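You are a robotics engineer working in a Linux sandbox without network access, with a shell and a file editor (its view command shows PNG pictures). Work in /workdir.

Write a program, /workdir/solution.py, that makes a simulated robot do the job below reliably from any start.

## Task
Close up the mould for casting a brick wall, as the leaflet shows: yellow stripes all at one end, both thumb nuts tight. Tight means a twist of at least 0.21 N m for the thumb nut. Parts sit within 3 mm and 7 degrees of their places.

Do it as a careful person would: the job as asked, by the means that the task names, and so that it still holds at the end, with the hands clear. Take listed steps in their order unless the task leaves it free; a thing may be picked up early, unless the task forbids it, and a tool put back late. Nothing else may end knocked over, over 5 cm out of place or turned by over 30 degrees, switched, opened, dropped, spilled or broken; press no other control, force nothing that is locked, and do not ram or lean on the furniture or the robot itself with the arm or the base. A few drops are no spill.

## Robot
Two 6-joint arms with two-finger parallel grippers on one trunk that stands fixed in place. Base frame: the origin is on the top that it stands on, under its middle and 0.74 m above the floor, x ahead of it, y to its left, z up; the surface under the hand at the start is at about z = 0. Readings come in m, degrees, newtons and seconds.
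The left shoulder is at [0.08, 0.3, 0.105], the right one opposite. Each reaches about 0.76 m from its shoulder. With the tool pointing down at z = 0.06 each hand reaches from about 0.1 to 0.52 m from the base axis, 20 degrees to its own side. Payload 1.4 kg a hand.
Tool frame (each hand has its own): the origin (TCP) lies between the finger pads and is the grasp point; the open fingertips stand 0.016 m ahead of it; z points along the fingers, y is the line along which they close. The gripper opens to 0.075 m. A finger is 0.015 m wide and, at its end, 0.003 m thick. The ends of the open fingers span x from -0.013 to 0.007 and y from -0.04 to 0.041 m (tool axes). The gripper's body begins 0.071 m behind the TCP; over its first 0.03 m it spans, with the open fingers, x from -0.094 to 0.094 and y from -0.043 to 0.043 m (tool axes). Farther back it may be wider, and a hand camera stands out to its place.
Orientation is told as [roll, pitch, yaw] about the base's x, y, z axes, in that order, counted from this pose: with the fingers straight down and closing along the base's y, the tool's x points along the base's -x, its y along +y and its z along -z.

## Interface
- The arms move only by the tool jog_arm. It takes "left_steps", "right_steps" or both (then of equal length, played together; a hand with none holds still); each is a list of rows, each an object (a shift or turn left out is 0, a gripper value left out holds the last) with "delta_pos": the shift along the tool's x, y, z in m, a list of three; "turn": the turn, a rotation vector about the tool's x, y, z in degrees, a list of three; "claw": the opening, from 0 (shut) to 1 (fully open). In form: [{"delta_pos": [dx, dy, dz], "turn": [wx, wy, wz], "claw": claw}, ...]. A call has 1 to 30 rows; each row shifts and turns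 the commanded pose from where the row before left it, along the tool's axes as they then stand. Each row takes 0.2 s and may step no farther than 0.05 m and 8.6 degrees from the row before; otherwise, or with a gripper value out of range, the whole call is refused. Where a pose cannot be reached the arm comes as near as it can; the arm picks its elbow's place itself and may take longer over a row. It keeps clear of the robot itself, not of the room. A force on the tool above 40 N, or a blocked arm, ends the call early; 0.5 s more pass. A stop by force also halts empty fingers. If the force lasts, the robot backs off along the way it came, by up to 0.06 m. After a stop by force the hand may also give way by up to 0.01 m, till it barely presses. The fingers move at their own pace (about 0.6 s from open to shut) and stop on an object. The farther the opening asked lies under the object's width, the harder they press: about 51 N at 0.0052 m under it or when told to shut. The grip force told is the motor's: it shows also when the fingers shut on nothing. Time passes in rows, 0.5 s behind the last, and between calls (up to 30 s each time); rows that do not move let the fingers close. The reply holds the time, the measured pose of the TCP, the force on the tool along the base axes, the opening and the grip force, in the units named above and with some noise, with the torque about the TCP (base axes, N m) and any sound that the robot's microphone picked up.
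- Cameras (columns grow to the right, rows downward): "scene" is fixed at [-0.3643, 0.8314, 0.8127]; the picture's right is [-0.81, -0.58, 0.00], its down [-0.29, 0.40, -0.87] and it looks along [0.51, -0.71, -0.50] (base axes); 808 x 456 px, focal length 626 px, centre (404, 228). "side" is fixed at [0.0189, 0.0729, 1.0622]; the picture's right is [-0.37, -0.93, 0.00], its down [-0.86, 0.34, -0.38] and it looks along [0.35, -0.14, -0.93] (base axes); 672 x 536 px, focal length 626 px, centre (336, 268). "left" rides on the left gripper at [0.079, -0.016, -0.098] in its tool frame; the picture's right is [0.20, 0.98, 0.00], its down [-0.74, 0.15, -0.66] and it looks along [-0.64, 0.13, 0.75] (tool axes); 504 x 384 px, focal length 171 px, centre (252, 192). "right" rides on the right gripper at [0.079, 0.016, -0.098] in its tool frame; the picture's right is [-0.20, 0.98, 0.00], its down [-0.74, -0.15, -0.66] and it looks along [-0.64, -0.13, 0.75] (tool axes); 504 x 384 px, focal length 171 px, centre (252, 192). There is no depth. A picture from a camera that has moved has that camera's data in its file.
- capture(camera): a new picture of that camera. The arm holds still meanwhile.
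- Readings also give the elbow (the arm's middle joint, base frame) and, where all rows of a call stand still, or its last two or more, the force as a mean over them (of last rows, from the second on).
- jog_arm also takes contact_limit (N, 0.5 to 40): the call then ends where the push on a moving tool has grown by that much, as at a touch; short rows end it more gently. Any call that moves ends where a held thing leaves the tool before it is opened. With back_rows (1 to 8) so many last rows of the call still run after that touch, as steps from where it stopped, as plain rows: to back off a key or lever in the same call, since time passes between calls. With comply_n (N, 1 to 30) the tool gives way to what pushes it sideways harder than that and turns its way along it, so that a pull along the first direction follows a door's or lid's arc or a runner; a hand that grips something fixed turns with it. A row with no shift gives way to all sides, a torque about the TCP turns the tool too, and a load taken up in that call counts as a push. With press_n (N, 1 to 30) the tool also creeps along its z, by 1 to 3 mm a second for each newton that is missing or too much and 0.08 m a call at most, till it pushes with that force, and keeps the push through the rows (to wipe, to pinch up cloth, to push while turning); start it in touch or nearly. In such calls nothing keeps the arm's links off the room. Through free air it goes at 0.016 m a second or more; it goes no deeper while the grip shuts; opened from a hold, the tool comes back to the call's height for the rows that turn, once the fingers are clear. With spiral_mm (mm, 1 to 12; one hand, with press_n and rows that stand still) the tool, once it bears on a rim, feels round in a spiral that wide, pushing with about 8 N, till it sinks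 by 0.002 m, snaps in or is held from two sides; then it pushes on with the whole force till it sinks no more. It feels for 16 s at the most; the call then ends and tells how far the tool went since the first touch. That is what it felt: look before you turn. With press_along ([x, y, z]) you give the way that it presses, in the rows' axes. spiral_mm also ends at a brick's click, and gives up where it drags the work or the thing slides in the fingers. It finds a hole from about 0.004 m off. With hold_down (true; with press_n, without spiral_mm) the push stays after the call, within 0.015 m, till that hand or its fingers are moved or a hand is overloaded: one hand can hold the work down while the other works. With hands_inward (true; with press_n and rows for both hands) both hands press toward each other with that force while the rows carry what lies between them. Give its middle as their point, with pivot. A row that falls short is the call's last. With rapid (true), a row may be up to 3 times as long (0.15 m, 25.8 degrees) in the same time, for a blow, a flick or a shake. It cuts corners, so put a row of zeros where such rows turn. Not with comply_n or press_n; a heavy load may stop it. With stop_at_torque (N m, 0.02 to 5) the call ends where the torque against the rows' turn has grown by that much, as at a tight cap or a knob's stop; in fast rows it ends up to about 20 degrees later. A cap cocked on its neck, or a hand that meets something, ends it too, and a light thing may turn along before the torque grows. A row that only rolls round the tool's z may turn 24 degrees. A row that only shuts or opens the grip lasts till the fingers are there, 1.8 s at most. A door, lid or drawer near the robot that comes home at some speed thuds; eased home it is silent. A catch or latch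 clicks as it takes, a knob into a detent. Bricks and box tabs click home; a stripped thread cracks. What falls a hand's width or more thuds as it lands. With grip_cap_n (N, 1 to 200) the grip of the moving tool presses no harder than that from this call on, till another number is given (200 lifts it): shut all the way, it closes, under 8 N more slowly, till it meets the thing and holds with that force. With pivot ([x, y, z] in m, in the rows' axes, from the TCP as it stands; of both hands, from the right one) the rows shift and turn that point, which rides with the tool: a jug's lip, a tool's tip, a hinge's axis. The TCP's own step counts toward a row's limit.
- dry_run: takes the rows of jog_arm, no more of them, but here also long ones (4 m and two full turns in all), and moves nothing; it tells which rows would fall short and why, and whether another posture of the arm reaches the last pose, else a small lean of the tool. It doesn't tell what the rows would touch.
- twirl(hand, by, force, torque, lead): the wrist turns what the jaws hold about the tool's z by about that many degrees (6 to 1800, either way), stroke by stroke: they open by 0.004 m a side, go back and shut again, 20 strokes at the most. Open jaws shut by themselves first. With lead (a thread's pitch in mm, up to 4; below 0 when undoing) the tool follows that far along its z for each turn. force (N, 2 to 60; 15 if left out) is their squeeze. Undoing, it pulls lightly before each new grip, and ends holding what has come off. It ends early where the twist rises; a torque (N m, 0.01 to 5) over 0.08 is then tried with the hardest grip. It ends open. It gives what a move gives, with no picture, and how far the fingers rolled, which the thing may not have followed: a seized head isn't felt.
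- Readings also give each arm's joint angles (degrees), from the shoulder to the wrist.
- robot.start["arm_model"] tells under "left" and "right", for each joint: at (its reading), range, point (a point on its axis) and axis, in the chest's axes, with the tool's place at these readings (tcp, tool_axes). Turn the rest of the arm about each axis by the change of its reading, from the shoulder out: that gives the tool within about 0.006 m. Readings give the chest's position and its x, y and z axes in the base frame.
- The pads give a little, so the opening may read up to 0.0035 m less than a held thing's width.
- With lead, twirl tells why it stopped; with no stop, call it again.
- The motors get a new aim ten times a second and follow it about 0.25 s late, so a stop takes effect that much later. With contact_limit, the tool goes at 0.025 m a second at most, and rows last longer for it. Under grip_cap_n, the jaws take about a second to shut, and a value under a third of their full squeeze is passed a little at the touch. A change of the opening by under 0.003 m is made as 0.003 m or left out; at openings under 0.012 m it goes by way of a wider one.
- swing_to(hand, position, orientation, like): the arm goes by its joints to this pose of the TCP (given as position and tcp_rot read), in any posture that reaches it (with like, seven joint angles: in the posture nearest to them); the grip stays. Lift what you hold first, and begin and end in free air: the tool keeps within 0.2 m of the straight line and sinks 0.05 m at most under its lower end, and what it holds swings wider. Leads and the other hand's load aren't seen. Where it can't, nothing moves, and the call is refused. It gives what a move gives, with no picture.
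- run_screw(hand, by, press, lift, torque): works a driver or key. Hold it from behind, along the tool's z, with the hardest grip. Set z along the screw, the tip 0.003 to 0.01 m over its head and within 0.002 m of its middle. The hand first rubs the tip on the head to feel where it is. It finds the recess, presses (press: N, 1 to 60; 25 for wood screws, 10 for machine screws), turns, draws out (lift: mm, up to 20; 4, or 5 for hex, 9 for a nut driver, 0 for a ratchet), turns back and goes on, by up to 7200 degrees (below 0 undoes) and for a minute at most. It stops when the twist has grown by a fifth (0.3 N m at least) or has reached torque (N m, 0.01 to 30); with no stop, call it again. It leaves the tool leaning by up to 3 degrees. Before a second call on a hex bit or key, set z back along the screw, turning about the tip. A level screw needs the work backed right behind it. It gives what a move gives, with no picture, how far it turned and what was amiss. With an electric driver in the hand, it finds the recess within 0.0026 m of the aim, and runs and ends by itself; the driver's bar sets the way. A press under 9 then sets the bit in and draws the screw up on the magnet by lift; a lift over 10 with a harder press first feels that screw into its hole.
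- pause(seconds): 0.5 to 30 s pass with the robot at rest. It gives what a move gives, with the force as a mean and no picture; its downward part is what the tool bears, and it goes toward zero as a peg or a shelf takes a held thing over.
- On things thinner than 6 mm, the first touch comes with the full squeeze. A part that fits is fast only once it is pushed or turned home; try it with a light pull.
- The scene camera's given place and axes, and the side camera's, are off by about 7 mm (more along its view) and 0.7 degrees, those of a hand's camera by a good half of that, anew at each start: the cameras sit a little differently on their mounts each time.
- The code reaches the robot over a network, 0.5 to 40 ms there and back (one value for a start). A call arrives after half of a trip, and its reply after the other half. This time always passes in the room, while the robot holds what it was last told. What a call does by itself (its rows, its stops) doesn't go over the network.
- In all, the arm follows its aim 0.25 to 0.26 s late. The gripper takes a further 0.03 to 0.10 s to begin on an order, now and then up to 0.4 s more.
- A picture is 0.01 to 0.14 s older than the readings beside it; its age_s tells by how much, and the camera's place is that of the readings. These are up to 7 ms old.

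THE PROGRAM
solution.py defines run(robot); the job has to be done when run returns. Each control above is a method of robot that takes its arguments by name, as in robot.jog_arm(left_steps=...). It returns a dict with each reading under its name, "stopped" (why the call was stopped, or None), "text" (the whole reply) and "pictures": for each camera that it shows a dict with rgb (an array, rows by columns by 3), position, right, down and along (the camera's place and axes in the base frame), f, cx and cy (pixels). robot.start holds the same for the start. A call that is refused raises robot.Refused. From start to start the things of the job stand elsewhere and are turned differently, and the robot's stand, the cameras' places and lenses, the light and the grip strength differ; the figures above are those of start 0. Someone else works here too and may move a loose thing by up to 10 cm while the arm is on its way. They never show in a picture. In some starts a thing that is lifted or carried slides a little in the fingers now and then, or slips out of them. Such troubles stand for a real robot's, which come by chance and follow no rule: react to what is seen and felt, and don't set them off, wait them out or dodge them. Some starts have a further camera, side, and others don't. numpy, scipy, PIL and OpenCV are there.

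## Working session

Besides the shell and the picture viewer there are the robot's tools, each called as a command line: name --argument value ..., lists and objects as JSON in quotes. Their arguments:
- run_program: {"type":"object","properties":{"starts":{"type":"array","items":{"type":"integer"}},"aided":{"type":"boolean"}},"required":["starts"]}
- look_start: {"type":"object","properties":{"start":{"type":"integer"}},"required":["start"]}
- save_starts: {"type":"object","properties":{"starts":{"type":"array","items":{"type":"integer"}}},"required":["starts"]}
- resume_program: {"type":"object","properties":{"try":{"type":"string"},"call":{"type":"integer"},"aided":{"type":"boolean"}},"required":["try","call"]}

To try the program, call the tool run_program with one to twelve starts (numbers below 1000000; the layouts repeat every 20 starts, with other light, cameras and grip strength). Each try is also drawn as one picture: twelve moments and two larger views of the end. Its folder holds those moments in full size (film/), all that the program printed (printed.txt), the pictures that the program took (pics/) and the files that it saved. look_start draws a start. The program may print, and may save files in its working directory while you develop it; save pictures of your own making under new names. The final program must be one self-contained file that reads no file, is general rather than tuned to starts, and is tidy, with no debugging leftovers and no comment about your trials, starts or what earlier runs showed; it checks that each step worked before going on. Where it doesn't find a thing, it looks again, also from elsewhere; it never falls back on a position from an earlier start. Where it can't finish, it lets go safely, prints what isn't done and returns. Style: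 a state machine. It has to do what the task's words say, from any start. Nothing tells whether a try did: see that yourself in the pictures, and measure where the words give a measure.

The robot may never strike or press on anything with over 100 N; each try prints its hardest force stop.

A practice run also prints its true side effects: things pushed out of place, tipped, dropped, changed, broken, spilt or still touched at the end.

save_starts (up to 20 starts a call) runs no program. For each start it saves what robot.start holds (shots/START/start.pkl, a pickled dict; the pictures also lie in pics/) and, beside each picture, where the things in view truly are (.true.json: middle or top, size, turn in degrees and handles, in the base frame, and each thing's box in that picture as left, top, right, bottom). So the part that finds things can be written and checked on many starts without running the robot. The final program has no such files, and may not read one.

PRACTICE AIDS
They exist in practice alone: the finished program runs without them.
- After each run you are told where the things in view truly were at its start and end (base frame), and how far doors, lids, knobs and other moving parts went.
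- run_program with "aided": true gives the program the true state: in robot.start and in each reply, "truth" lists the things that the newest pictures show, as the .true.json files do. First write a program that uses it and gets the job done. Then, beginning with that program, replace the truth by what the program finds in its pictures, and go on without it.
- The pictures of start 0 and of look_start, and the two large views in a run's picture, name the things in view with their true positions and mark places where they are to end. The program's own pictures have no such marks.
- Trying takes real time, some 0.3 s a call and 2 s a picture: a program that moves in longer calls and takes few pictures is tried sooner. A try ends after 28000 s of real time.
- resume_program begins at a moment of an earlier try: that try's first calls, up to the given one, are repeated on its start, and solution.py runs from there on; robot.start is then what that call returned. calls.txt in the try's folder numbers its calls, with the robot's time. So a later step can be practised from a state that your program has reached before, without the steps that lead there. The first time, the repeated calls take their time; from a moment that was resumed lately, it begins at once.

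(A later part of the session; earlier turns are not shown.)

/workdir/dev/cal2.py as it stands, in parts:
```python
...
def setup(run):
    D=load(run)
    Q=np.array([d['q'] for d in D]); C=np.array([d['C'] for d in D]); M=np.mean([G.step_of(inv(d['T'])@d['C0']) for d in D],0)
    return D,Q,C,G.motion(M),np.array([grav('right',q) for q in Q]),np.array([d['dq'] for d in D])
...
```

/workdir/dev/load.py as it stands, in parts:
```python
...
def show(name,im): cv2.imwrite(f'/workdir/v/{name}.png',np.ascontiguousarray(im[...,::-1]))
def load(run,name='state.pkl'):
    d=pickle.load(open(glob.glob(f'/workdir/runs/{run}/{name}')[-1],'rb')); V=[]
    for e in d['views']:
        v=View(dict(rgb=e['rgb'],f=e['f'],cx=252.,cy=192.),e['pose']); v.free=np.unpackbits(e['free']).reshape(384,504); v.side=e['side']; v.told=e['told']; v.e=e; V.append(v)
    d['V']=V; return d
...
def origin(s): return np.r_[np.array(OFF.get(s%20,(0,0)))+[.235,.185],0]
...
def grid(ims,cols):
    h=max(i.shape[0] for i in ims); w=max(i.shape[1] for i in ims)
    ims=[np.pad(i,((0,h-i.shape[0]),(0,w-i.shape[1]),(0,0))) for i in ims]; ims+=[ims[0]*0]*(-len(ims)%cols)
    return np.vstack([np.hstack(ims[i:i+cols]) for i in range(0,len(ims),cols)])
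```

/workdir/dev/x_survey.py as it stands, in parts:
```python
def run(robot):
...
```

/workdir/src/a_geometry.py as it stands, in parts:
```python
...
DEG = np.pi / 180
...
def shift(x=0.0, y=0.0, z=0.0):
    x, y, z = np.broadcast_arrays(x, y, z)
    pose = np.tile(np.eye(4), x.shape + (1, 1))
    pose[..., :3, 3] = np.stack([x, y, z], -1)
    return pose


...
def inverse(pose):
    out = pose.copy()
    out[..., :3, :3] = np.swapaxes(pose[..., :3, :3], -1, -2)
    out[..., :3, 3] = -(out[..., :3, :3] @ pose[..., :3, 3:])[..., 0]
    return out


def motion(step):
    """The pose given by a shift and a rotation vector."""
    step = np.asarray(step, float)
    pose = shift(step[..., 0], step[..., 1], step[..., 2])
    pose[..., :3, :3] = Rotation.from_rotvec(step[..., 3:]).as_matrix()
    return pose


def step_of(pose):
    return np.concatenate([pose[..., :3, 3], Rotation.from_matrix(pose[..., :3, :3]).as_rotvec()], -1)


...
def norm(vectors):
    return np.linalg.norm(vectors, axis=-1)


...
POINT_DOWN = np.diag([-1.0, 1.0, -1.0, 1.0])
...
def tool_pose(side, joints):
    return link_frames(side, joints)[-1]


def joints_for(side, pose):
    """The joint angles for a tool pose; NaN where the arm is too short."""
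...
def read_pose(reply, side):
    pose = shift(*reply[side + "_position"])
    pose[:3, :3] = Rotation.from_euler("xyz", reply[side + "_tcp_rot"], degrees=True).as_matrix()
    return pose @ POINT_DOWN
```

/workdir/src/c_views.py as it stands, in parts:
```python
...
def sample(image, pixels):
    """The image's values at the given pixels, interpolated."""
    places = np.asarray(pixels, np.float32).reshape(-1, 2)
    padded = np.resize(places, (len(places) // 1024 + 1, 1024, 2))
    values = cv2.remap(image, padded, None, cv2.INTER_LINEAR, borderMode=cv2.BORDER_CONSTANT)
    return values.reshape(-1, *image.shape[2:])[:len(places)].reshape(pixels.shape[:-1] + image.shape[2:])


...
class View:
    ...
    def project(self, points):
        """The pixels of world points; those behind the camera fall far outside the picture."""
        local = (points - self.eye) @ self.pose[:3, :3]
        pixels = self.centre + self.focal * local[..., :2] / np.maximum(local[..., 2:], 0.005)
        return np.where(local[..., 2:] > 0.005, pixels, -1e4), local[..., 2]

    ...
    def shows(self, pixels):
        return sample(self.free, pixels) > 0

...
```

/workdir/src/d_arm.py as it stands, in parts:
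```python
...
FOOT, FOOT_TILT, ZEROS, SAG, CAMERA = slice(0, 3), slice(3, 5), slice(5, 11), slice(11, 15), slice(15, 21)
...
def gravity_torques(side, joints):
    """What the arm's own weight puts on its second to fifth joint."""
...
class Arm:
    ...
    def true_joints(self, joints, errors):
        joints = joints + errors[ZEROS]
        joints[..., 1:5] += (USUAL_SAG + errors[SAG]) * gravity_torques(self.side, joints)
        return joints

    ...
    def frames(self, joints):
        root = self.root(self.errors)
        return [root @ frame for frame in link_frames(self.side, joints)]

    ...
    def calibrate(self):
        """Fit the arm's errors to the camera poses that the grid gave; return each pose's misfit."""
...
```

run_program --starts '[101,103,104,107,108,109,110,112,114,116,118,119]' --aided true

```text
start 101: the program ran to its end; ended at 114 s after 72 calls; force stops 0; side effects: none; picture: runs/010_start101/film.png
truly, at the start (base frame, m): mould clamp base middle [0.308, -0.109, 0.04], turned -85.0 degrees; lower mould half middle [0.264, 0.063, 0.009], turned 177.0 degrees; window core middle [0.124, -0.094, 0.013], turned -8.0 degrees; door core middle [0.089, 0.099, 0.013], turned 150.0 degrees; window core middle [0.271, 0.216, 0.013], turned -81.0 degrees; round vent core middle [0.308, 0.144, 0.013], turned -50.0 degrees; upper mould half middle [0.457, 0.1, 0.008], turned -68.0 degrees; plywood clamp plate middle [0.43, -0.125, 0.015], turned -90.0 degrees; pressure collar middle [0.205, -0.066, 0.005], turned 132.0 degrees; pressure collar middle [0.138, -0.216, 0.005], turned 129.0 degrees; pouring cup middle [0.495, -0.036, 0.018], turned 127.0 degrees; air riser middle [0.475, -0.363, 0.019], turned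 119.0 degrees; air riser middle [0.368, -0.338, 0.019], turned 135.0 degrees; thumb nut middle [0.31, -0.275, 0.008], turned 89.0 degrees; thumb nut middle [0.293, -0.417, 0.008], turned -100.0 degrees; slate roof middle [0.43, 0.335, 0.026], turned -90.0 degrees
truly, at the end (base frame, m): mould clamp base middle [0.308, -0.109, 0.04], turned -85.0 degrees; lower mould half middle [0.264, 0.063, 0.009], turned 177.0 degrees; window core middle [0.124, -0.094, 0.013], turned -8.0 degrees; door core middle [0.089, 0.099, 0.013], turned 150.0 degrees; window core middle [0.271, 0.216, 0.013], turned -81.0 degrees; round vent core middle [0.308, 0.144, 0.013], turned -50.0 degrees; upper mould half middle [0.457, 0.1, 0.008], turned -68.0 degrees; plywood clamp plate middle [0.43, -0.125, 0.015], turned -90.0 degrees; pressure collar middle [0.205, -0.066, 0.005], turned 132.0 degrees; pressure collar middle [0.138, -0.216, 0.005], turned 129.0 degrees; pouring cup middle [0.495, -0.036, 0.018], turned 127.0 degrees; air riser middle [0.475, -0.363, 0.019], turned 119.0 degrees; air riser middle [0.368, -0.338, 0.019], turned 135.0 degrees; thumb nut middle [0.31, -0.275, 0.008], turned 89.0 degrees; thumb nut middle [0.293, -0.417, 0.008], turned -100.0 degrees; grooved timber post middle [0.26, 0.325, 0.041], turned -90.0 degrees
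[(8, array([-226.63, -182.84])), (19, array([-254.36, -188.16]))] 114.2 103

start 103: the program ran to its end; ended at 120 s after 72 calls; force stops 0; side effects: none; picture: runs/010_start103/film.png
truly, at the start (base frame, m): mould clamp base middle [0.25, -0.323, 0.04], turned -89.0 degrees; lower mould half middle [0.136, -0.14, 0.009], turned 169.0 degrees; window core middle [0.174, -0.35, 0.013], turned -56.0 degrees; door core middle [0.319, -0.285, 0.013], turned 174.0 degrees; window core middle [0.382, -0.199, 0.013], turned 99.0 degrees; round vent core middle [0.449, -0.41, 0.013], turned 112.0 degrees; upper mould half middle [0.338, -0.089, 0.008], turned -135.0 degrees; plywood clamp plate middle [0.38, -0.375, 0.015], turned -90.0 degrees; pressure collar middle [0.443, -0.233, 0.005], turned 173.0 degrees; pressure collar middle [0.126, -0.452, 0.005], turned 169.0 degrees; pouring cup middle [0.445, -0.616, 0.018], turned 148.0 degrees; air riser middle [0.176, -0.532, 0.019], turned 163.0 degrees; air riser middle [0.393, -0.695, 0.019], turned 111.0 degrees; thumb nut middle [0.301, -0.519, 0.008], turned -51.0 degrees; thumb nut middle [0.253, -0.599, 0.008], turned 71.0 degrees; brick chimney middle [0.425, 0.322, 0.021], turned -90.0 degrees
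truly, at the end (base frame, m): mould clamp base middle [0.25, -0.323, 0.04], turned -89.0 degrees; lower mould half middle [0.136, -0.14, 0.009], turned 169.0 degrees; window core middle [0.174, -0.35, 0.013], turned -56.0 degrees; door core middle [0.319, -0.285, 0.013], turned 174.0 degrees; window core middle [0.382, -0.199, 0.013], turned 99.0 degrees; round vent core middle [0.449, -0.41, 0.013], turned 112.0 degrees; upper mould half middle [0.338, -0.089, 0.008], turned -135.0 degrees; plywood clamp plate middle [0.38, -0.375, 0.015], turned -90.0 degrees; pressure collar middle [0.443, -0.233, 0.005], turned 173.0 degrees; pressure collar middle [0.126, -0.452, 0.005], turned 169.0 degrees; pouring cup middle [0.445, -0.616, 0.018], turned 148.0 degrees; air riser middle [0.176, -0.532, 0.019], turned 163.0 degrees; air riser middle [0.393, -0.695, 0.019], turned 111.0 degrees; thumb nut middle [0.301, -0.519, 0.008], turned -51.0 degrees; thumb nut middle [0.253, -0.599, 0.008], turned 71.0 degrees; goods shed base middle [0.296, 0.3, 0.01], turned -90.0 degrees
[(5, array([-191.2 ,   70.34])), (15, array([-185.84,   63.55]))] 120.0 119

start 104: the program ran to its end; ended at 112 s after 72 calls; force stops 0; side effects: none; picture: runs/010_start104/film.png
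truly, at the start (base frame, m): mould clamp base middle [0.288, -0.106, 0.04], turned -96.0 degrees; lower mould half middle [0.236, 0.154, 0.009], turned 17.0 degrees; window core middle [0.202, 0.016, 0.013], turned 39.0 degrees; door core middle [0.374, 0.002, 0.013], turned 90.0 degrees; window core middle [0.17, -0.11, 0.013], turned 25.0 degrees; round vent core middle [0.182, 0.07, 0.013], turned -138.0 degrees; upper mould half middle [0.436, 0.184, 0.008], turned -168.0 degrees; plywood clamp plate middle [0.43, -0.125, 0.015], turned -90.0 degrees; pressure collar middle [0.351, -0.395, 0.005], turned -32.0 degrees; pressure collar middle [0.175, -0.203, 0.005], turned -42.0 degrees; pouring cup middle [0.491, -0.298, 0.018], turned -37.0 degrees; air riser middle [0.241, -0.356, 0.019], turned 170.0 degrees; air riser middle [0.115, -0.198, 0.019], turned 168.0 degrees; thumb nut middle [0.305, -0.266, 0.008], turned 107.0 degrees; thumb nut middle [0.198, -0.313, 0.008], turned -49.0 degrees; slate roof middle [0.43, 0.335, 0.026], turned -90.0 degrees
truly, at the end (base frame, m): mould clamp base middle [0.288, -0.106, 0.04], turned -96.0 degrees; lower mould half middle [0.236, 0.154, 0.009], turned 17.0 degrees; window core middle [0.202, 0.016, 0.013], turned 39.0 degrees; door core middle [0.374, 0.002, 0.013], turned 90.0 degrees; window core middle [0.17, -0.11, 0.013], turned 25.0 degrees; round vent core middle [0.182, 0.07, 0.013], turned -138.0 degrees; upper mould half middle [0.436, 0.184, 0.008], turned -168.0 degrees; plywood clamp plate middle [0.43, -0.125, 0.015], turned -90.0 degrees; pressure collar middle [0.351, -0.395, 0.005], turned -32.0 degrees; pressure collar middle [0.175, -0.203, 0.005], turned -42.0 degrees; pouring cup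 middle [0.491, -0.298, 0.018], turned -37.0 degrees; air riser middle [0.241, -0.356, 0.019], turned 170.0 degrees; air riser middle [0.115, -0.198, 0.019], turned 168.0 degrees; thumb nut middle [0.305, -0.266, 0.008], turned 107.0 degrees; thumb nut middle [0.198, -0.313, 0.008], turned -49.0 degrees; grooved timber post middle [0.26, 0.325, 0.041], turned -90.0 degrees
[(6, array([-240.99, -179.64])), (16, array([-224.68, -182.84]))] 111.8 117

start 107: the program ran to its end; ended at 125 s after 72 calls; force stops 0; side effects: none; picture: runs/010_start107/film.png
truly, at the start (base frame, m): mould clamp base middle [0.221, -0.185, 0.04], turned 92.0 degrees; lower mould half middle [0.128, 0.08, 0.009], turned 94.0 degrees; window core middle [0.286, 0.003, 0.013], turned 47.0 degrees; door core middle [0.269, 0.132, 0.013], turned -145.0 degrees; window core middle [0.1, -0.153, 0.013], turned -130.0 degrees; round vent core middle [0.146, -0.12, 0.013], turned 55.0 degrees; upper mould half middle [0.346, 0.154, 0.008], turned 80.0 degrees; plywood clamp plate middle [0.38, -0.125, 0.015], turned -90.0 degrees; pressure collar middle [0.442, -0.279, 0.005], turned -114.0 degrees; pressure collar middle [0.319, -0.371, 0.005], turned 148.0 degrees; pouring cup middle [0.3, -0.05, 0.018], turned -20.0 degrees; air riser middle [0.499, -0.388, 0.019], turned 96.0 degrees; air riser middle [0.323, -0.246, 0.019], turned -94.0 degrees; thumb nut middle [0.214, -0.341, 0.008], turned 66.0 degrees; thumb nut middle [0.283, -0.42, 0.008], turned 77.0 degrees; slate roof middle [0.38, 0.335, 0.026], turned -90.0 degrees
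truly, at the end (base frame, m): mould clamp base middle [0.221, -0.185, 0.04], turned 92.0 degrees; lower mould half middle [0.128, 0.08, 0.009], turned 94.0 degrees; window core middle [0.286, 0.003, 0.013], turned 47.0 degrees; door core middle [0.269, 0.132, 0.013], turned -145.0 degrees; window core middle [0.1, -0.153, 0.013], turned -130.0 degrees; round vent core middle [0.146, -0.12, 0.013], turned 55.0 degrees; upper mould half middle [0.346, 0.154, 0.008], turned 80.0 degrees; plywood clamp plate middle [0.38, -0.125, 0.015], turned -90.0 degrees; pressure collar middle [0.442, -0.279, 0.005], turned -114.0 degrees; pressure collar middle [0.319, -0.371, 0.005], turned 148.0 degrees; pouring cup middle [0.3, -0.05, 0.018], turned -20.0 degrees; air riser middle [0.499, -0.388, 0.019], turned 96.0 degrees; air riser middle [0.323, -0.246, 0.019], turned -94.0 degrees; thumb nut middle [0.214, -0.341, 0.008], turned 66.0 degrees; thumb nut middle [0.283, -0.42, 0.008], turned 77.0 degrees; grooved timber post middle [0.21, 0.325, 0.041], turned -90.0 degrees
[(6, array([-178.21, -183.74])), (20, array([-194.2 , -188.22]))] 125.2 118

start 108: the program ran to its end; ended at 116 s after 72 calls; force stops 0; side effects: none; picture: runs/010_start108/film.png
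truly, at the start (base frame, m): mould clamp base middle [0.232, -0.15, 0.04], turned 164.0 degrees; lower mould half middle [0.165, 0.154, 0.009], turned -22.0 degrees; window core middle [0.34, 0.084, 0.013], turned 137.0 degrees; door core middle [0.29, -0.01, 0.013], turned 75.0 degrees; window core middle [0.555, 0.13, 0.013], turned 101.0 degrees; upper mould half middle [0.441, 0.086, 0.008], turned 78.0 degrees; plywood clamp plate middle [0.43, -0.125, 0.015], turned -90.0 degrees; pressure collar middle [0.311, -0.346, 0.005], turned 168.0 degrees; pressure collar middle [0.48, -0.4, 0.005], turned 12.0 degrees; pouring cup middle [0.391, -0.283, 0.018], turned -177.0 degrees; air riser middle [0.502, -0.159, 0.019], turned -135.0 degrees; air riser middle [0.331, -0.416, 0.019], turned -32.0 degrees; thumb nut middle [0.459, -0.343, 0.008], turned 146.0 degrees; thumb nut middle [0.217, -0.351, 0.008], turned 172.0 degrees; slate roof middle [0.43, 0.335, 0.026], turned -90.0 degrees; grooved timber post middle [0.31, 0.277, 0.041], turned -90.0 degrees
truly, at the end (base frame, m): mould clamp base middle [0.232, -0.15, 0.04], turned 164.0 degrees; lower mould half middle [0.165, 0.154, 0.009], turned -22.0 degrees; window core middle [0.34, 0.084, 0.013], turned 137.0 degrees; door core middle [0.29, -0.01, 0.013], turned 75.0 degrees; window core middle [0.555, 0.13, 0.013], turned 101.0 degrees; round vent core middle [0.302, 0.152, 0.013], turned 47.0 degrees; upper mould half middle [0.441, 0.086, 0.008], turned 78.0 degrees; plywood clamp plate middle [0.43, -0.125, 0.015], turned -90.0 degrees; pressure collar middle [0.311, -0.346, 0.005], turned 168.0 degrees; pressure collar middle [0.48, -0.4, 0.005], turned 12.0 degrees; pouring cup middle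 [0.391, -0.283, 0.018], turned -177.0 degrees; air riser middle [0.502, -0.159, 0.019], turned -135.0 degrees; air riser middle [0.331, -0.416, 0.019], turned -32.0 degrees; thumb nut middle [0.459, -0.343, 0.008], turned 146.0 degrees; thumb nut middle [0.217, -0.351, 0.008], turned 172.0 degrees; grooved timber post middle [0.26, 0.325, 0.041], turned -90.0 degrees
[(8, array([-226.71, -184.85])), (20, array([-216.86, -186.95]))] 116.5 112

start 109: the program ran to its end; ended at 121 s after 72 calls; force stops 0; side effects: none; picture: runs/010_start109/film.png
truly, at the start (base frame, m): mould clamp base middle [0.24, -0.11, 0.04], turned -159.0 degrees; lower mould half middle [0.173, 0.079, 0.009], turned -13.0 degrees; window core middle [0.452, -0.032, 0.013], turned -114.0 degrees; door core middle [0.349, 0.064, 0.013], turned 42.0 degrees; window core middle [0.299, 0.018, 0.013], turned -160.0 degrees; round vent core middle [0.331, -0.25, 0.013], turned -125.0 degrees; upper mould half middle [0.425, 0.084, 0.008], turned -96.0 degrees; plywood clamp plate middle [0.431, -0.175, 0.015], turned -90.0 degrees; pressure collar middle [0.205, -0.254, 0.005], turned -126.0 degrees; pressure collar middle [0.479, -0.318, 0.005], turned 72.0 degrees; pouring cup middle [0.462, -0.452, 0.011], turned 105.0 degrees; air riser middle [0.168, -0.306, 0.019], turned -134.0 degrees; air riser middle [0.368, -0.468, 0.019], turned 70.0 degrees; thumb nut middle [0.504, -0.415, 0.008], turned 124.0 degrees; thumb nut middle [0.363, -0.4, 0.008], turned 103.0 degrees; slate roof middle [0.431, 0.285, 0.026], turned -90.0 degrees
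truly, at the end (base frame, m): mould clamp base middle [0.24, -0.11, 0.04], turned -159.0 degrees; lower mould half middle [0.173, 0.079, 0.009], turned -13.0 degrees; window core middle [0.452, -0.032, 0.013], turned -114.0 degrees; door core middle [0.349, 0.064, 0.013], turned 42.0 degrees; window core middle [0.299, 0.018, 0.013], turned -160.0 degrees; round vent core middle [0.331, -0.25, 0.013], turned -125.0 degrees; upper mould half middle [0.425, 0.084, 0.008], turned -96.0 degrees; plywood clamp plate middle [0.431, -0.175, 0.015], turned -90.0 degrees; pressure collar middle [0.205, -0.254, 0.005], turned -126.0 degrees; pressure collar middle [0.479, -0.318, 0.005], turned 72.0 degrees; pouring cup middle [0.462, -0.452, 0.011], turned 105.0 degrees; air riser middle [0.168, -0.306, 0.019], turned -134.0 degrees; air riser middle [0.368, -0.468, 0.019], turned 70.0 degrees; thumb nut middle [0.504, -0.415, 0.008], turned 124.0 degrees; thumb nut middle [0.363, -0.4, 0.008], turned 103.0 degrees; grooved timber post middle [0.261, 0.323, 0.041], turned -90.0 degrees
[(6, array([-251.91, -129.66])), (17, array([-220.47, -132.55]))] 121.0 117

start 110: the program ran to its end; ended at 117 s after 72 calls; force stops 0; side effects: none; picture: runs/010_start110/film.png
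truly, at the start (base frame, m): mould clamp base middle [0.235, -0.131, 0.04], turned -32.0 degrees; lower mould half middle [0.265, 0.148, 0.009], turned -169.0 degrees; window core middle [0.486, -0.039, 0.013], turned -46.0 degrees; door core middle [0.163, -0.007, 0.013], turned -97.0 degrees; window core middle [0.222, 0.049, 0.013], turned -119.0 degrees; round vent core middle [0.334, 0.216, 0.013], turned 94.0 degrees; upper mould half middle [0.451, 0.159, 0.008], turned -87.0 degrees; plywood clamp plate middle [0.43, -0.125, 0.015], turned -90.0 degrees; pressure collar middle [0.481, -0.347, 0.005], turned -35.0 degrees; pressure collar middle [0.329, -0.297, 0.005], turned -33.0 degrees; pouring cup middle [0.253, -0.35, 0.018], turned -99.0 degrees; air riser middle [0.181, -0.402, 0.019], turned 41.0 degrees; air riser middle [0.223, -0.429, 0.019], turned 56.0 degrees; thumb nut middle [0.265, -0.296, 0.008], turned -140.0 degrees; thumb nut middle [0.312, -0.36, 0.008], turned 86.0 degrees; slate roof middle [0.43, 0.335, 0.026], turned -90.0 degrees
truly, at the end (base frame, m): mould clamp base middle [0.235, -0.131, 0.04], turned -32.0 degrees; lower mould half middle [0.265, 0.148, 0.009], turned -169.0 degrees; window core middle [0.486, -0.039, 0.013], turned -46.0 degrees; door core middle [0.163, -0.007, 0.013], turned -97.0 degrees; window core middle [0.222, 0.049, 0.013], turned -119.0 degrees; round vent core middle [0.334, 0.216, 0.013], turned 94.0 degrees; upper mould half middle [0.451, 0.159, 0.008], turned -87.0 degrees; plywood clamp plate middle [0.43, -0.125, 0.015], turned -90.0 degrees; pressure collar middle [0.481, -0.347, 0.005], turned -35.0 degrees; pressure collar middle [0.329, -0.297, 0.005], turned -33.0 degrees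; pouring cup middle [0.253, -0.35, 0.018], turned -99.0 degrees; air riser middle [0.181, -0.402, 0.019], turned 41.0 degrees; air riser middle [0.223, -0.429, 0.019], turned 56.0 degrees; thumb nut middle [0.265, -0.296, 0.008], turned -140.0 degrees; thumb nut middle [0.312, -0.36, 0.008], turned 86.0 degrees; grooved timber post middle [0.26, 0.325, 0.041], turned -90.0 degrees
[(7, array([-223.77, -188.22])), (16, array([-242.86, -187.  ]))] 117.0 115

start 112: the program ran to its end; ended at 113 s after 72 calls; force stops 0; side effects: none; picture: runs/010_start112/film.png
truly, at the start (base frame, m): mould clamp base middle [0.163, -0.056, 0.04], turned -106.0 degrees; lower mould half middle [0.183, 0.202, 0.009], turned 161.0 degrees; window core middle [0.276, -0.021, 0.013], turned -107.0 degrees; door core middle [0.554, 0.146, 0.013], turned 156.0 degrees; window core middle [0.288, -0.116, 0.013], turned -18.0 degrees; round vent core middle [0.429, 0.068, 0.013], turned 1.0 degrees; upper mould half middle [0.395, 0.147, 0.008], turned -12.0 degrees; plywood clamp plate middle [0.43, -0.125, 0.015], turned -90.0 degrees; pressure collar middle [0.483, -0.359, 0.005], turned 160.0 degrees; pressure collar middle [0.362, -0.099, 0.005], turned -76.0 degrees; pouring cup middle [0.232, -0.314, 0.018], turned 72.0 degrees; air riser middle [0.187, -0.324, 0.019], turned 175.0 degrees; air riser middle [0.369, -0.166, 0.019], turned 116.0 degrees; thumb nut middle [0.328, -0.213, 0.008], turned 134.0 degrees; thumb nut middle [0.258, -0.223, 0.008], turned -53.0 degrees; slate roof middle [0.43, 0.335, 0.026], turned -90.0 degrees
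truly, at the end (base frame, m): mould clamp base middle [0.163, -0.056, 0.04], turned -106.0 degrees; lower mould half middle [0.183, 0.202, 0.009], turned 161.0 degrees; window core middle [0.276, -0.021, 0.013], turned -107.0 degrees; door core middle [0.554, 0.146, 0.013], turned 156.0 degrees; window core middle [0.288, -0.116, 0.013], turned -18.0 degrees; round vent core middle [0.429, 0.068, 0.013], turned 1.0 degrees; upper mould half middle [0.395, 0.147, 0.008], turned -12.0 degrees; plywood clamp plate middle [0.43, -0.125, 0.015], turned -90.0 degrees; pressure collar middle [0.483, -0.359, 0.005], turned 160.0 degrees; pressure collar middle [0.362, -0.099, 0.005], turned -76.0 degrees; pouring cup middle [0.232, -0.314, 0.018], turned 72.0 degrees; air riser middle [0.187, -0.324, 0.019], turned 175.0 degrees; air riser middle [0.369, -0.166, 0.019], turned 116.0 degrees; thumb nut middle [0.328, -0.213, 0.008], turned 134.0 degrees; thumb nut middle [0.258, -0.223, 0.008], turned -53.0 degrees; grooved timber post middle [0.26, 0.325, 0.041], turned -90.0 degrees
[(7, array([-238.73, -185.84])), (19, array([-238.56, -184.23]))] 113.2 117

start 114: the program ran to its end; ended at 116 s after 72 calls; force stops 0; side effects: none; picture: runs/010_start114/film.png
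truly, at the start (base frame, m): mould clamp base middle [0.294, -0.134, 0.04], turned -88.0 degrees; lower mould half middle [0.285, 0.107, 0.009], turned -112.0 degrees; window core middle [0.409, 0.225, 0.013], turned -68.0 degrees; door core middle [0.084, 0.072, 0.013], turned 125.0 degrees; window core middle [0.187, -0.18, 0.013], turned -133.0 degrees; round vent core middle [0.364, -0.222, 0.013], turned -38.0 degrees; upper mould half middle [0.433, 0.149, 0.008], turned 3.0 degrees; plywood clamp plate middle [0.43, -0.125, 0.015], turned -90.0 degrees; pressure collar middle [0.375, -0.115, 0.005], turned -60.0 degrees; pressure collar middle [0.56, -0.384, 0.005], turned -68.0 degrees; pouring cup middle [0.193, -0.264, 0.018], turned -55.0 degrees; air riser middle [0.37, -0.162, 0.019], turned 10.0 degrees; air riser middle [0.311, -0.282, 0.019], turned 39.0 degrees; thumb nut middle [0.231, -0.373, 0.008], turned -69.0 degrees; thumb nut middle [0.312, -0.341, 0.008], turned 99.0 degrees; slate roof middle [0.43, 0.335, 0.026], turned -90.0 degrees
truly, at the end (base frame, m): mould clamp base middle [0.294, -0.134, 0.04], turned -88.0 degrees; lower mould half middle [0.285, 0.107, 0.009], turned -112.0 degrees; window core middle [0.409, 0.225, 0.013], turned -68.0 degrees; door core middle [0.084, 0.072, 0.013], turned 125.0 degrees; window core middle [0.187, -0.18, 0.013], turned -133.0 degrees; round vent core middle [0.364, -0.222, 0.013], turned -38.0 degrees; upper mould half middle [0.433, 0.149, 0.008], turned 3.0 degrees; plywood clamp plate middle [0.43, -0.125, 0.015], turned -90.0 degrees; pressure collar middle [0.375, -0.115, 0.005], turned -60.0 degrees; pressure collar middle [0.56, -0.384, 0.005], turned -68.0 degrees; pouring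 cup middle [0.193, -0.264, 0.018], turned -55.0 degrees; air riser middle [0.37, -0.162, 0.019], turned 10.0 degrees; air riser middle [0.311, -0.282, 0.019], turned 39.0 degrees; thumb nut middle [0.231, -0.373, 0.008], turned -69.0 degrees; thumb nut middle [0.312, -0.341, 0.008], turned 99.0 degrees; grooved timber post middle [0.26, 0.325, 0.041], turned -90.0 degrees
[(5, array([-217.82, -181.15])), (18, array([-223.67, -185.79]))] 115.9 112

start 116: the program ran to its end; ended at 148 s after 66 calls; force stops 0; side effects: none; picture: runs/010_start116/film.png
truly, at the start (base frame, m): mould clamp base middle [0.201, -0.109, 0.04], turned -85.0 degrees; lower mould half middle [0.134, 0.113, 0.009], turned 157.0 degrees; window core middle [0.24, 0.178, 0.013], turned 150.0 degrees; door core middle [0.409, -0.065, 0.013], turned 162.0 degrees; window core middle [0.279, 0.075, 0.013], turned -118.0 degrees; round vent core middle [0.424, 0.143, 0.013], turned 44.0 degrees; upper mould half middle [0.355, 0.105, 0.008], turned -90.0 degrees; plywood clamp plate middle [0.33, -0.125, 0.015], turned -90.0 degrees; pressure collar middle [-0.005, -0.184, 0.005], turned -127.0 degrees; pressure collar middle [0.23, -0.406, 0.005], turned -104.0 degrees; pouring cup middle [0.095, -0.073, 0.018], turned 45.0 degrees; air riser middle [-0.031, -0.28, 0.019], turned 13.0 degrees; air riser middle [0.368, -0.286, 0.019], turned -180.0 degrees; thumb nut middle [0.204, -0.296, 0.008], turned 168.0 degrees; thumb nut middle [0.374, -0.415, 0.008], turned -51.0 degrees; slate roof middle [0.33, 0.335, 0.026], turned -90.0 degrees
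truly, at the end (base frame, m): mould clamp base middle [0.201, -0.109, 0.04], turned -85.0 degrees; lower mould half middle [0.134, 0.113, 0.009], turned 157.0 degrees; window core middle [0.24, 0.178, 0.013], turned 150.0 degrees; door core middle [0.409, -0.065, 0.013], turned 162.0 degrees; window core middle [0.279, 0.075, 0.013], turned -118.0 degrees; round vent core middle [0.424, 0.143, 0.013], turned 44.0 degrees; upper mould half middle [0.355, 0.105, 0.008], turned -90.0 degrees; plywood clamp plate middle [0.33, -0.125, 0.015], turned -90.0 degrees; pressure collar middle [-0.005, -0.184, 0.005], turned -127.0 degrees; pressure collar middle [0.23, -0.406, 0.005], turned -104.0 degrees; pouring cup middle [0.095, -0.073, 0.018], turned 45.0 degrees; air riser middle [-0.031, -0.28, 0.019], turned 13.0 degrees; air riser middle [0.368, -0.286, 0.019], turned -180.0 degrees; thumb nut middle [0.204, -0.296, 0.008], turned 168.0 degrees; thumb nut middle [0.374, -0.415, 0.008], turned -51.0 degrees; grooved timber post middle [0.21, 0.277, 0.041], turned -90.0 degrees
[(9, array([-157.08, -187.76])), (14, array([-125.66, -182.37]))] 147.9 158

start 118: the program ran to its end; ended at 117 s after 72 calls; force stops 0; side effects: none; picture: runs/010_start118/film.png
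truly, at the start (base frame, m): mould clamp base middle [0.29, -0.121, 0.04], turned -87.0 degrees; lower mould half middle [0.242, 0.088, 0.009], turned 30.0 degrees; window core middle [0.287, 0.183, 0.013], turned -1.0 degrees; door core middle [0.438, 0.211, 0.013], turned 8.0 degrees; window core middle [0.369, -0.089, 0.013], turned -49.0 degrees; round vent core middle [0.212, -0.205, 0.013], turned -161.0 degrees; upper mould half middle [0.428, 0.085, 0.008], turned -71.0 degrees; plywood clamp plate middle [0.43, -0.125, 0.015], turned -90.0 degrees; pressure collar middle [0.176, -0.32, 0.005], turned 59.0 degrees; pressure collar middle [0.495, -0.232, 0.005], turned 95.0 degrees; pouring cup middle [0.507, -0.401, 0.018], turned -163.0 degrees; air riser middle [0.138, -0.183, 0.019], turned -79.0 degrees; air riser middle [0.238, -0.395, 0.019], turned -122.0 degrees; thumb nut middle [0.333, -0.297, 0.008], turned -138.0 degrees; thumb nut middle [0.331, -0.394, 0.008], turned 34.0 degrees; slate roof middle [0.43, 0.335, 0.026], turned -90.0 degrees
truly, at the end (base frame, m): mould clamp base middle [0.29, -0.121, 0.04], turned -87.0 degrees; lower mould half middle [0.242, 0.088, 0.009], turned 30.0 degrees; window core middle [0.287, 0.183, 0.013], turned -1.0 degrees; door core middle [0.438, 0.211, 0.013], turned 8.0 degrees; window core middle [0.369, -0.089, 0.013], turned -49.0 degrees; round vent core middle [0.212, -0.205, 0.013], turned -161.0 degrees; upper mould half middle [0.428, 0.085, 0.008], turned -71.0 degrees; plywood clamp plate middle [0.43, -0.125, 0.015], turned -90.0 degrees; pressure collar middle [0.176, -0.32, 0.005], turned 59.0 degrees; pressure collar middle [0.495, -0.232, 0.005], turned 95.0 degrees; pouring cup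 middle [0.507, -0.401, 0.018], turned -163.0 degrees; air riser middle [0.138, -0.183, 0.019], turned -79.0 degrees; air riser middle [0.238, -0.395, 0.019], turned -122.0 degrees; thumb nut middle [0.333, -0.297, 0.008], turned -138.0 degrees; thumb nut middle [0.331, -0.394, 0.008], turned 34.0 degrees; grooved timber post middle [0.26, 0.325, 0.041], turned -90.0 degrees
[(6, array([-239.39, -186.72])), (14, array([-226.06, -184.09]))] 117.5 105

start 119: the program ran to its end; ended at 115 s after 72 calls; force stops 0; side effects: none; picture: runs/010_start119/film.png
truly, at the start (base frame, m): mould clamp base middle [0.333, -0.302, 0.04], turned 94.0 degrees; lower mould half middle [0.307, -0.037, 0.009], turned -164.0 degrees; window core middle [0.486, -0.167, 0.013], turned -7.0 degrees; door core middle [0.24, -0.204, 0.013], turned -132.0 degrees; window core middle [0.459, -0.466, 0.013], turned 109.0 degrees; round vent core middle [0.213, -0.333, 0.013], turned -14.0 degrees; upper mould half middle [0.577, -0.027, 0.008], turned 163.0 degrees; plywood clamp plate middle [0.43, -0.325, 0.015], turned -90.0 degrees; pressure collar middle [0.194, -0.452, 0.005], turned 73.0 degrees; pressure collar middle [0.166, -0.237, 0.005], turned -134.0 degrees; pouring cup middle [0.124, -0.442, 0.018], turned -123.0 degrees; air riser middle [0.491, -0.413, 0.019], turned -69.0 degrees; air riser middle [0.482, -0.321, 0.019], turned -87.0 degrees; thumb nut middle [0.501, -0.527, 0.008], turned 165.0 degrees; thumb nut middle [0.324, -0.639, 0.008], turned -175.0 degrees; water butt middle [0.475, 0.266, 0.015], turned -90.0 degrees
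truly, at the end (base frame, m): mould clamp base middle [0.333, -0.302, 0.04], turned 94.0 degrees; lower mould half middle [0.307, -0.037, 0.009], turned -164.0 degrees; window core middle [0.486, -0.167, 0.013], turned -7.0 degrees; door core middle [0.24, -0.204, 0.013], turned -132.0 degrees; window core middle [0.459, -0.466, 0.013], turned 109.0 degrees; round vent core middle [0.213, -0.333, 0.013], turned -14.0 degrees; upper mould half middle [0.577, -0.027, 0.008], turned 163.0 degrees; plywood clamp plate middle [0.43, -0.325, 0.015], turned -90.0 degrees; pressure collar middle [0.194, -0.452, 0.005], turned 73.0 degrees; pressure collar middle [0.166, -0.237, 0.005], turned -134.0 degrees; pouring cup middle [0.124, -0.442, 0.018], turned -123.0 degrees; air riser middle [0.491, -0.413, 0.019], turned -69.0 degrees; air riser middle [0.482, -0.321, 0.019], turned -87.0 degrees; thumb nut middle [0.501, -0.527, 0.008], turned 165.0 degrees; thumb nut middle [0.324, -0.639, 0.008], turned -175.0 degrees; goods shed base middle [0.346, 0.35, 0.01], turned -90.0 degrees
[(7, array([-224.76,   18.38])), (15, array([-233.71,    9.08]))] 115.1 110
```

```bash
cd /workdir/dev; cat >> load.py <<'E'
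RUNS={int(r.split('start')[1]):r.split('/')[-1] for r in sorted(glob.glob('/workdir/runs/009_*')+glob.glob('/workdir/runs/010_*'))}
def truth_of(d,s,last=False):
    T={}
    for n,L in d['truths']:
        for t in (L['things'] if isinstance(L,dict) else L):
            k=[k for k in T if k[0]==t['name'] and norm(np.array(k[1])-t['centre'])<.012]
            T[k[0] if k else (t['name'],tuple(t['centre']))]=t
    return [dict(t,at=np.array(t['centre'])-origin(s)) for t in T.values()]
class Fake:
    def __init__(s,n): s.start=pickle.load(open(f'/workdir/shots/{n%20}/start.pkl','rb'))
def arms_of(d,s):
    A={}
    for h in('left','right'):
        a=Arm(Fake(s),h); e=d['arms'][h]; a.stand,a.errors,a.sightings,a.told_mount,a.calibrated=e['stand'],e['errors'],e['sightings'],e['mount'],True; A[h]=a
    return A
E
python3 - <<'E'
from load import *
for s,r in RUNS.items():
    d=load(r)
    for h,a in arms_of(d,s).items():
        m=a.calibrate(); e=a.errors
        print(s,h[0],len(m),'%.2f %.1f'%(np.median(m),m.max()),'foot',(a.stand[:3,3]+e[FOOT]+origin(s))*1000,'tilt',e[FOOT_TILT]/DEG,'q',e[ZEROS]/DEG,'cam',e[15:18]*1000)
print(truth_of(d,s)[0])
E
```

```text
100 l 10 0.58 6.5 foot [ 4.74  6.86 -1.47] tilt [ 0.32 -1.06] q [-0.37 -0.14  0.54  0.11 -0.36 -6.04] cam [-3.97  0.24  6.76]
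100 r 16 0.50 1.7 foot [15.85  1.32 -3.63] tilt [ 0.13 -0.88] q [ 0.62  0.28  0.41  3.43  1.4  -0.72] cam [4.02 3.41 8.04]
102 l 8 0.61 1.2 foot [9.79 0.69 3.71] tilt [ 0.22 -0.84] q [0.06 0.93 0.7  1.08 0.56 4.52] cam [-2.41 -1.79 -3.77]
102 r 14 0.45 1.0 foot [ 3.68 -0.67 -1.21] tilt [ 0.03 -1.25] q [0.2  0.45 0.27 0.27 0.98 3.49] cam [-2.64  2.52 -8.55]
113 l 7 0.65 9.8 foot [-11.04  -2.92  -3.7 ] tilt [ 0.06 -1.04] q [-0.48  0.49 -0.65 -2.63 -2.56  1.12] cam [-0.07  1.5   1.7 ]
113 r 13 0.73 1.8 foot [ 1.98  1.99 -0.89] tilt [-0.24 -1.14] q [ 0.28  0.79  0.42 -0.59  0.31 -3.48] cam [-4.74 -0.2   1.93]
101 l 8 0.44 0.7 foot [8.11 1.44 0.28] tilt [ 0.25 -1.1 ] q [0.54 0.63 0.54 0.52 1.81 1.19] cam [-2.11 -3.33 -0.07]
101 r 19 0.46 1.0 foot [-19.26  -3.17  -2.6 ] tilt [ 0.02 -0.33] q [-0.7  -0.18 -0.99 -3.73 -1.84  4.41] cam [3.6  1.39 3.57]
103 l 5 0.27 0.4 foot [-7.14  4.42  0.79] tilt [-0.12 -0.84] q [ 0.17  0.25 -0.47 -1.65  1.12  1.52] cam [-1.   -1.88 -4.42]
103 r 15 0.30 0.8 foot [-0.71 -1.55 -1.12] tilt [-0.07 -1.37] q [-0.1   0.68  0.22 -1.2  -0.44  1.97] cam [ 0.01  0.62 -2.1 ]
104 l 6 0.49 0.7 foot [-7.29  3.58 -0.36] tilt [ 0.39 -0.74] q [-0.07 -0.31 -0.5  -1.81  0.11  0.62] cam [-0.2  -2.24 -6.55]
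104 r 16 0.43 1.0 foot [10.35  1.96 -3.06] tilt [ 0.1  -1.16] q [-0.21  0.32  0.43  1.66 -0.29 -0.43] cam [ 4.13  0.07 -2.71]
107 l 6 0.25 0.6 foot [6.86 1.3  0.58] tilt [ 0.04 -0.59] q [-0.76  0.1   0.16  1.65 -2.26 -1.02] cam [-1.96  0.38 -0.55]
107 r 20 0.49 1.1 foot [-8.95 -3.27  0.73] tilt [ 0.21 -0.72] q [-0.1  -0.04  0.11 -2.89 -1.24  1.68] cam [ 1.58 -2.26  5.24]
108 l 8 0.42 0.8 foot [ 8.23  0.04 -3.47] tilt [ 0.02 -0.75] q [-0.12  0.39 -0.08  1.72 -0.44  2.43] cam [-2.25  1.7   9.85]
108 r 20 0.51 0.8 foot [18.27 -1.98 -4.37] tilt [-0.03 -1.19] q [-0.31  0.4   0.56  3.57 -1.47  0.41] cam [ 1.62  0.85 -1.7 ]
109 l 6 0.34 0.5 foot [-17.54   6.29   3.19] tilt [ 0.25 -0.53] q [ 0.58  0.4  -1.15 -2.82  1.05 -3.29] cam [-5.34  1.28 -5.12]
109 r 17 0.42 0.8 foot [14.55  2.37 -1.64] tilt [-0.04 -0.63] q [ 0.19 -0.59  0.9   2.41  0.72  0.06] cam [ 0.17  2.06 -6.39]
110 l 7 0.48 0.8 foot [12.   -3.16 -1.94] tilt [ 0.38 -0.8 ] q [ 0.42  0.24 -0.04  2.6   0.26  3.94] cam [-3.18  1.09 -0.68]
110 r 16 0.36 0.7 foot [-7.74 -1.82 -1.46] tilt [ 0.08 -1.09] q [ 0.12  0.49 -0.08 -2.15 -0.15  1.12] cam [-2.48 -3.17 -2.93]
112 l 7 0.57 0.8 foot [-3.7  -1.1  -1.55] tilt [ 0.06 -0.76] q [ 0.04 -0.24  0.44 -1.23 -0.11 -0.83] cam [-0.53  0.71 10.29]
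112 r 19 0.42 0.9 foot [-3.58  0.95 -0.76] tilt [ 0.11 -1.39] q [-0.02  0.66  0.21 -1.68 -0.5  -1.09] cam [ 1.38  7.4  -2.51]
114 l 5 0.46 0.6 foot [15.07  3.78 -0.79] tilt [ 0.26 -0.76] q [-0.31  0.46  0.87  2.62 -0.48 -1.56] cam [1.83 1.34 4.03]
114 r 18 0.51 1.0 foot [11.47 -0.59 -2.76] tilt [ 0.01 -0.94] q [-0.17  0.22  0.51  1.7  -1.35 -1.9 ] cam [-1.29 -1.93  0.34]
116 l 9 0.47 0.8 foot [-22.13  -2.59   2.94] tilt [-0.09 -1.29] q [ 0.52  0.52  0.06 -4.96  0.34  2.1 ] cam [3.44 0.73 1.  ]
116 r 14 0.51 1.1 foot [ 9.92  2.96 -2.37] tilt [ 0.18 -0.82] q [ 0.34  0.07  0.29  1.65  1.07 -0.43] cam [ 0.12 -1.1   4.8 ]
118 l 6 0.38 0.5 foot [-2.13  0.43  0.49] tilt [-0.05 -0.83] q [-0.4   0.07  0.6  -0.91 -2.02 -3.22] cam [ 1.5  -0.09 -0.6 ]
118 r 14 0.52 1.0 foot [ 8.68  0.53 -3.37] tilt [-0.05 -0.63] q [ 0.59 -0.12  0.49  1.34  1.28  1.28] cam [-4.21  1.63  0.29]
119 l 7 0.39 0.7 foot [10.22  3.91  0.03] tilt [ 0.55 -0.68] q [ 0.55 -0.4   0.55  2.51  1.88 -0.06] cam [-2.35 -3.22 -7.96]
119 r 15 0.40 0.7 foot [ 0.95 -5.91 -0.12] tilt [-0.08 -1.24] q [-0.84  0.56  0.16 -0.75 -3.57  2.17] cam [ 1.42 -2.76 -7.48]
{'name': 'mould clamp base', 'centre': [0.333, -0.302, 0.04], 'size': [0.236, 0.084, 0.08], 'yaw': 94.0, 'tilt': 0, 'foot_top_z': [0.0, 0.08], 'at': array([ 0.1 , -0.29,  0.04])}
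```

```bash
cd /workdir/dev; cat > cal4.py <<'E'
from cal2 import *
import d_arm as DA
np.set_printoptions(suppress=True,linewidth=200,precision=2)
sg=dict(off=np.radians([1,1,1,2.5,2.5,2.5]),cam=np.r_[[.005]*3,np.radians([.4]*3)],flex=np.radians([.2,.2,.6,1.5]),xy=[.03,.03],z=[.004],tilt=np.radians([1,1]),pre=[.02]*3,prerot=np.radians([1]*3),ori=np.radians([1]*3),len=[.003]*4,tool=[.01]*3)
for run in('006_start5','006_start25','006_start45'):
    D,Q,C,M,tau,dq=setup(run); C=G.shift(-.012)@C; T=G.tool_pose('right',Q)
    def model(X):
        R=T.copy(); g=lambda k:X.get(k,np.zeros(len(sg[k])))
        R=R@G.shift(*g('tool')); R[:,:3,3]+=g('pre'); R[:,:3,:3]=G.motion(np.r_[0,0,0,g('prerot')])[:3,:3]@R[:,:3,:3]
        q=G.joints_for('right',R)+g('off'); q[:,1:5]+=g('flex')*DA.gravity_torques('right',q)
        P=G.shift(.06,-.3)@G.motion(np.r_[g('xy'),g('z'),g('tilt'),0])@G.shift(-.06,.3)@G.tool_pose('right',q)@M@G.motion(g('cam'))
        return P
    for names in(['xy','z','tilt'],['pre'],['pre','tilt'],['pre','prerot'],['pre','prerot','xy','z','tilt'],['pre','tool','xy','z','tilt']):
        names=['off','cam','flex']+names; s=np.concatenate([sg[k] for k in names]); un=lambda x:dict(zip(names,np.split(x*s,np.cumsum([len(sg[k]) for k in names])[:-1])))
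        def res(x):
            P=model(un(x)); return np.r_[np.c_[(C-P)[:,:3,3]/.0005,G.step_of(C@G.inverse(P))[:,3:]/np.radians(.13)].ravel(),x]
        r=least_squares(res,np.zeros(len(s)),loss='soft_l1',f_scale=2); X=un(r.x)
        print(run[4:],'%.0f'%r.cost,'tcp',G.inverse(M@G.motion(X['cam']))[:3,3]*1000,*[f"{k}{X[k]*(57.3 if k in('off','flex','tilt','prerot') else 1000)}" for k in names if k!='cam' and (k!='flex' or len(names)==8)])
E
python3 cal4.py
```

```text
start5 211 tcp [  5.49  -2.04 127.61] off[-0.3   0.03  0.65 -1.22 -0.87  1.97] xy[-1.71 -1.51] z[1.04] tilt[-0.02 -0.64]
start5 500 tcp [  5.43  -1.98 127.35] off[-0.28 -0.31  0.95 -1.36 -0.8   1.99] pre[-4.   -1.43  2.15]
start5 212 tcp [  5.49  -2.04 127.61] off[-0.3   0.02  0.68 -1.23 -0.88  1.97] pre[-1.68 -1.51  1.11] tilt[-0.03 -0.64]
start5 296 tcp [  5.43  -2.08 127.51] off[-0.3   0.01  1.61 -1.2  -0.78  2.03] pre[-3.11 -1.23  3.46] prerot[ 0.07 -0.57  0.07]
start5 203 tcp [  5.49  -2.06 127.66] off[-0.29 -0.    0.5  -1.23 -0.81  1.97] flex[0.05 0.04 0.35 1.17] pre[-4.02  3.47  1.71] prerot[ 0.1   0.09 -0.  ] xy[ 2.45 -4.94] z[-0.97] tilt[-0.04 -0.71]
start5 209 tcp [  3.15  -1.85 125.27] off[-0.3   0.    0.53 -1.18 -0.86  2.  ] flex[0.04 0.02 0.37 1.17] pre[ 8.74 10.42  2.06] tool[ 1.9  -1.94 -1.81] xy[-10.58 -11.95] z[-1.27] tilt[-0.02 -0.63]
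start25 230 tcp [  0.69  -1.37 126.58] off[-0.3   0.06  0.87 -1.31 -0.88  1.84] xy[-1.65 -1.56] z[1.66] tilt[-0.03 -0.67]
start25 516 tcp [  0.65  -1.21 126.27] off[-0.29 -0.31  1.03 -1.47 -0.82  1.85] pre[-4.02 -1.46  2.96]
start25 230 tcp [  0.69  -1.36 126.58] off[-0.3   0.05  0.92 -1.32 -0.88  1.84] pre[-1.61 -1.56  1.76] tilt[-0.03 -0.67]
start25 316 tcp [  0.68  -1.32 126.41] off[-0.3   0.01  1.7  -1.32 -0.76  1.99] pre[-3.1  -1.24  4.36] prerot[ 0.07 -0.58  0.17]
start25 219 tcp [  0.76  -1.36 126.61] off[-0.29  0.02  0.59 -1.31 -0.81  1.92] flex[0.04 0.03 0.35 1.11] pre[4.2  3.56 1.89] prerot[0.09 0.15 0.09] xy[-5.7  -5.06] z[-0.89] tilt[-0.05 -0.78]
start25 226 tcp [ -0.8   -1.91 124.28] off[-0.29  0.04  0.75 -1.24 -0.87  1.86] flex[ 0.04 -0.02  0.4   1.1 ] pre[14.55  8.44  3.51] tool[ 2.22 -1.01 -1.27] xy[-16.35 -10.03] z[-2.22] tilt[-0.03 -0.65]
start45 279 tcp [ -0.46  -0.2  130.74] off[-0.31  0.09  0.63 -1.05 -0.88  2.07] xy[-1.7  -1.55] z[0.2] tilt[-0.03 -0.66]
start45 562 tcp [ -0.5   -0.04 130.39] off[-0.28 -0.27  0.72 -1.19 -0.8   2.09] pre[-4.08 -1.46  1.36]
start45 279 tcp [ -0.46  -0.2  130.75] off[-0.31  0.09  0.65 -1.06 -0.88  2.07] pre[-1.67 -1.55  0.23] tilt[-0.03 -0.66]
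start45 354 tcp [ -0.54  -0.2  130.59] off[-0.3   0.07  1.42 -1.01 -0.77  2.13] pre[-3.13 -1.26  2.69] prerot[ 0.08 -0.59  0.06]
start45 271 tcp [ -0.47  -0.26 130.83] off[-0.3   0.08  0.61 -1.1  -0.81  2.06] flex[ 0.04 -0.02  0.46  1.16] pre[-11.88  -3.8   -0.83] prerot[ 0.13  0.04 -0.01] xy[10.32  2.29] z[1.17] tilt[-0.06 -0.69]
start45 278 tcp [  0.67  -1.12 130.56] off[-0.3   0.1   0.51 -1.01 -0.87  2.06] flex[ 0.03 -0.02  0.46  1.18] pre[ 9.94  5.41 -0.75] tool[0.52 1.3  0.49] xy[-11.75  -6.96] z[0.7] tilt[-0.02 -0.65]
```

```bash
cd /workdir/dev; python3 - <<'E'
from load import *
X=np.stack(np.broadcast_arrays(np.arange(0.005,.3,.01)[:,None],np.arange(-.605,0,.01),0),-1).reshape(-1,3)
for s,r in list(RUNS.items()):
    d=load(r); out=[]
    for h,a in arms_of(d,s).items():
        q=joints_for(h,read_pose(a.robot.start,h)) if s!=103 else joints_for(h,shift(.4,.3 if h=='left' else -.3,.13)@POINT_DOWN)
        out.append((a.frames(a.true_joints(q,a.errors))[-1]-tool_pose(h,q))[:3,3]+origin(s))
        M=[]
        for v in d['V']:
            if v.side!=h: continue
            uv=v.project(X)[0]; ok=v.shows(uv)&(norm(X-v.eye)<.45)
            if ok.sum()>200: M.append(np.median(sample(v.rgb,uv)[ok],0))
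        M=np.array(M); L=np.log(M); out+=[M.mean(0).round(),np.array([L[:,1].std(),(L[:,0]-L[:,1]).std(),(L[:,2]-L[:,1]).std()])]
    print(s,(out[0]*1000).round(),(out[3]*1000).round(),out[1],out[2],out[4],out[5])
d=load(RUNS[108]); show('a',grid([v.rgb for v in d['V'][6:24:2]],3))
E
```

```text
100 [0. 0. 2.] [-1. -0. -0.] [140. 106.  81.] [0.06 0.01 0.02] [159. 113.  83.] [0.07 0.02 0.03]
102 [2. 2. 2.] [-1.  0.  0.] [135. 107.  87.] [0.05 0.02 0.01] [134. 104.  82.] [0.11 0.03 0.04]
113 [0. 2. 0.] [ 1.  1. -1.] [124. 100.  78.] [0.09 0.01 0.05] [133. 100.  76.] [0.12 0.04 0.06]
101 [ 2. -0.  1.] [-1.  1. -1.] [130. 104.  84.] [0.07 0.02 0.01] [134. 107.  82.] [0.05 0.02 0.04]
103 [-1.  4.  1.] [ 1.  1. -1.] [140. 118.  98.] [0.08 0.02 0.01] [143. 112.  87.] [0.11 0.03 0.05]
104 [0. 2. 3.] [ 0.  1. -0.] [144. 115.  90.] [0.05 0.03 0.04] [133. 103.  79.] [0.09 0.01 0.05]
107 [-2.  3.  2.] [ 1.  1. -0.] [144. 112.  87.] [0.19 0.04 0.06] [123.  95.  70.] [0.08 0.02 0.04]
108 [0. 2. 1.] [-0.  1. -0.] [137. 105.  79.] [0.09 0.02 0.02] [144. 111.  86.] [0.07 0.02 0.03]
109 [-3.  4.  5.] [-0.  1.  0.] [132. 103.  79.] [0.09 0.02 0.03] [138. 109.  84.] [0.1  0.03 0.04]
110 [-0.  1.  2.] [-1.  0. -1.] [147. 112.  90.] [0.09 0.02 0.02] [139. 114.  94.] [0.07 0.02 0.04]
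112 [-2. -1. -1.] [-0.  1.  0.] [154. 126. 102.] [0.09 0.02 0.01] [134. 104.  82.] [0.07 0.03 0.03]
114 [-1.  2.  0.] [ 1.  1. -1.] [130. 102.  84.] [0.06 0.01 0.02] [148. 122. 101.] [0.08 0.01 0.04]
116 [-5.  1.  2.] [-0.  1. -1.] [127.  99.  76.] [0.05 0.02 0.03] [125.  99.  78.] [0.09 0.02 0.04]
118 [-2.  1. -1.] [ 0.  1. -1.] [132. 108.  86.] [0.06 0.02 0.02] [140. 109.  85.] [0.08 0.03 0.04]
119 [-4.  1.  4.] [0. 1. 0.] [124.  97.  77.] [0.08 0.02 0.02] [137. 107.  83.] [0.1  0.01 0.04]
```

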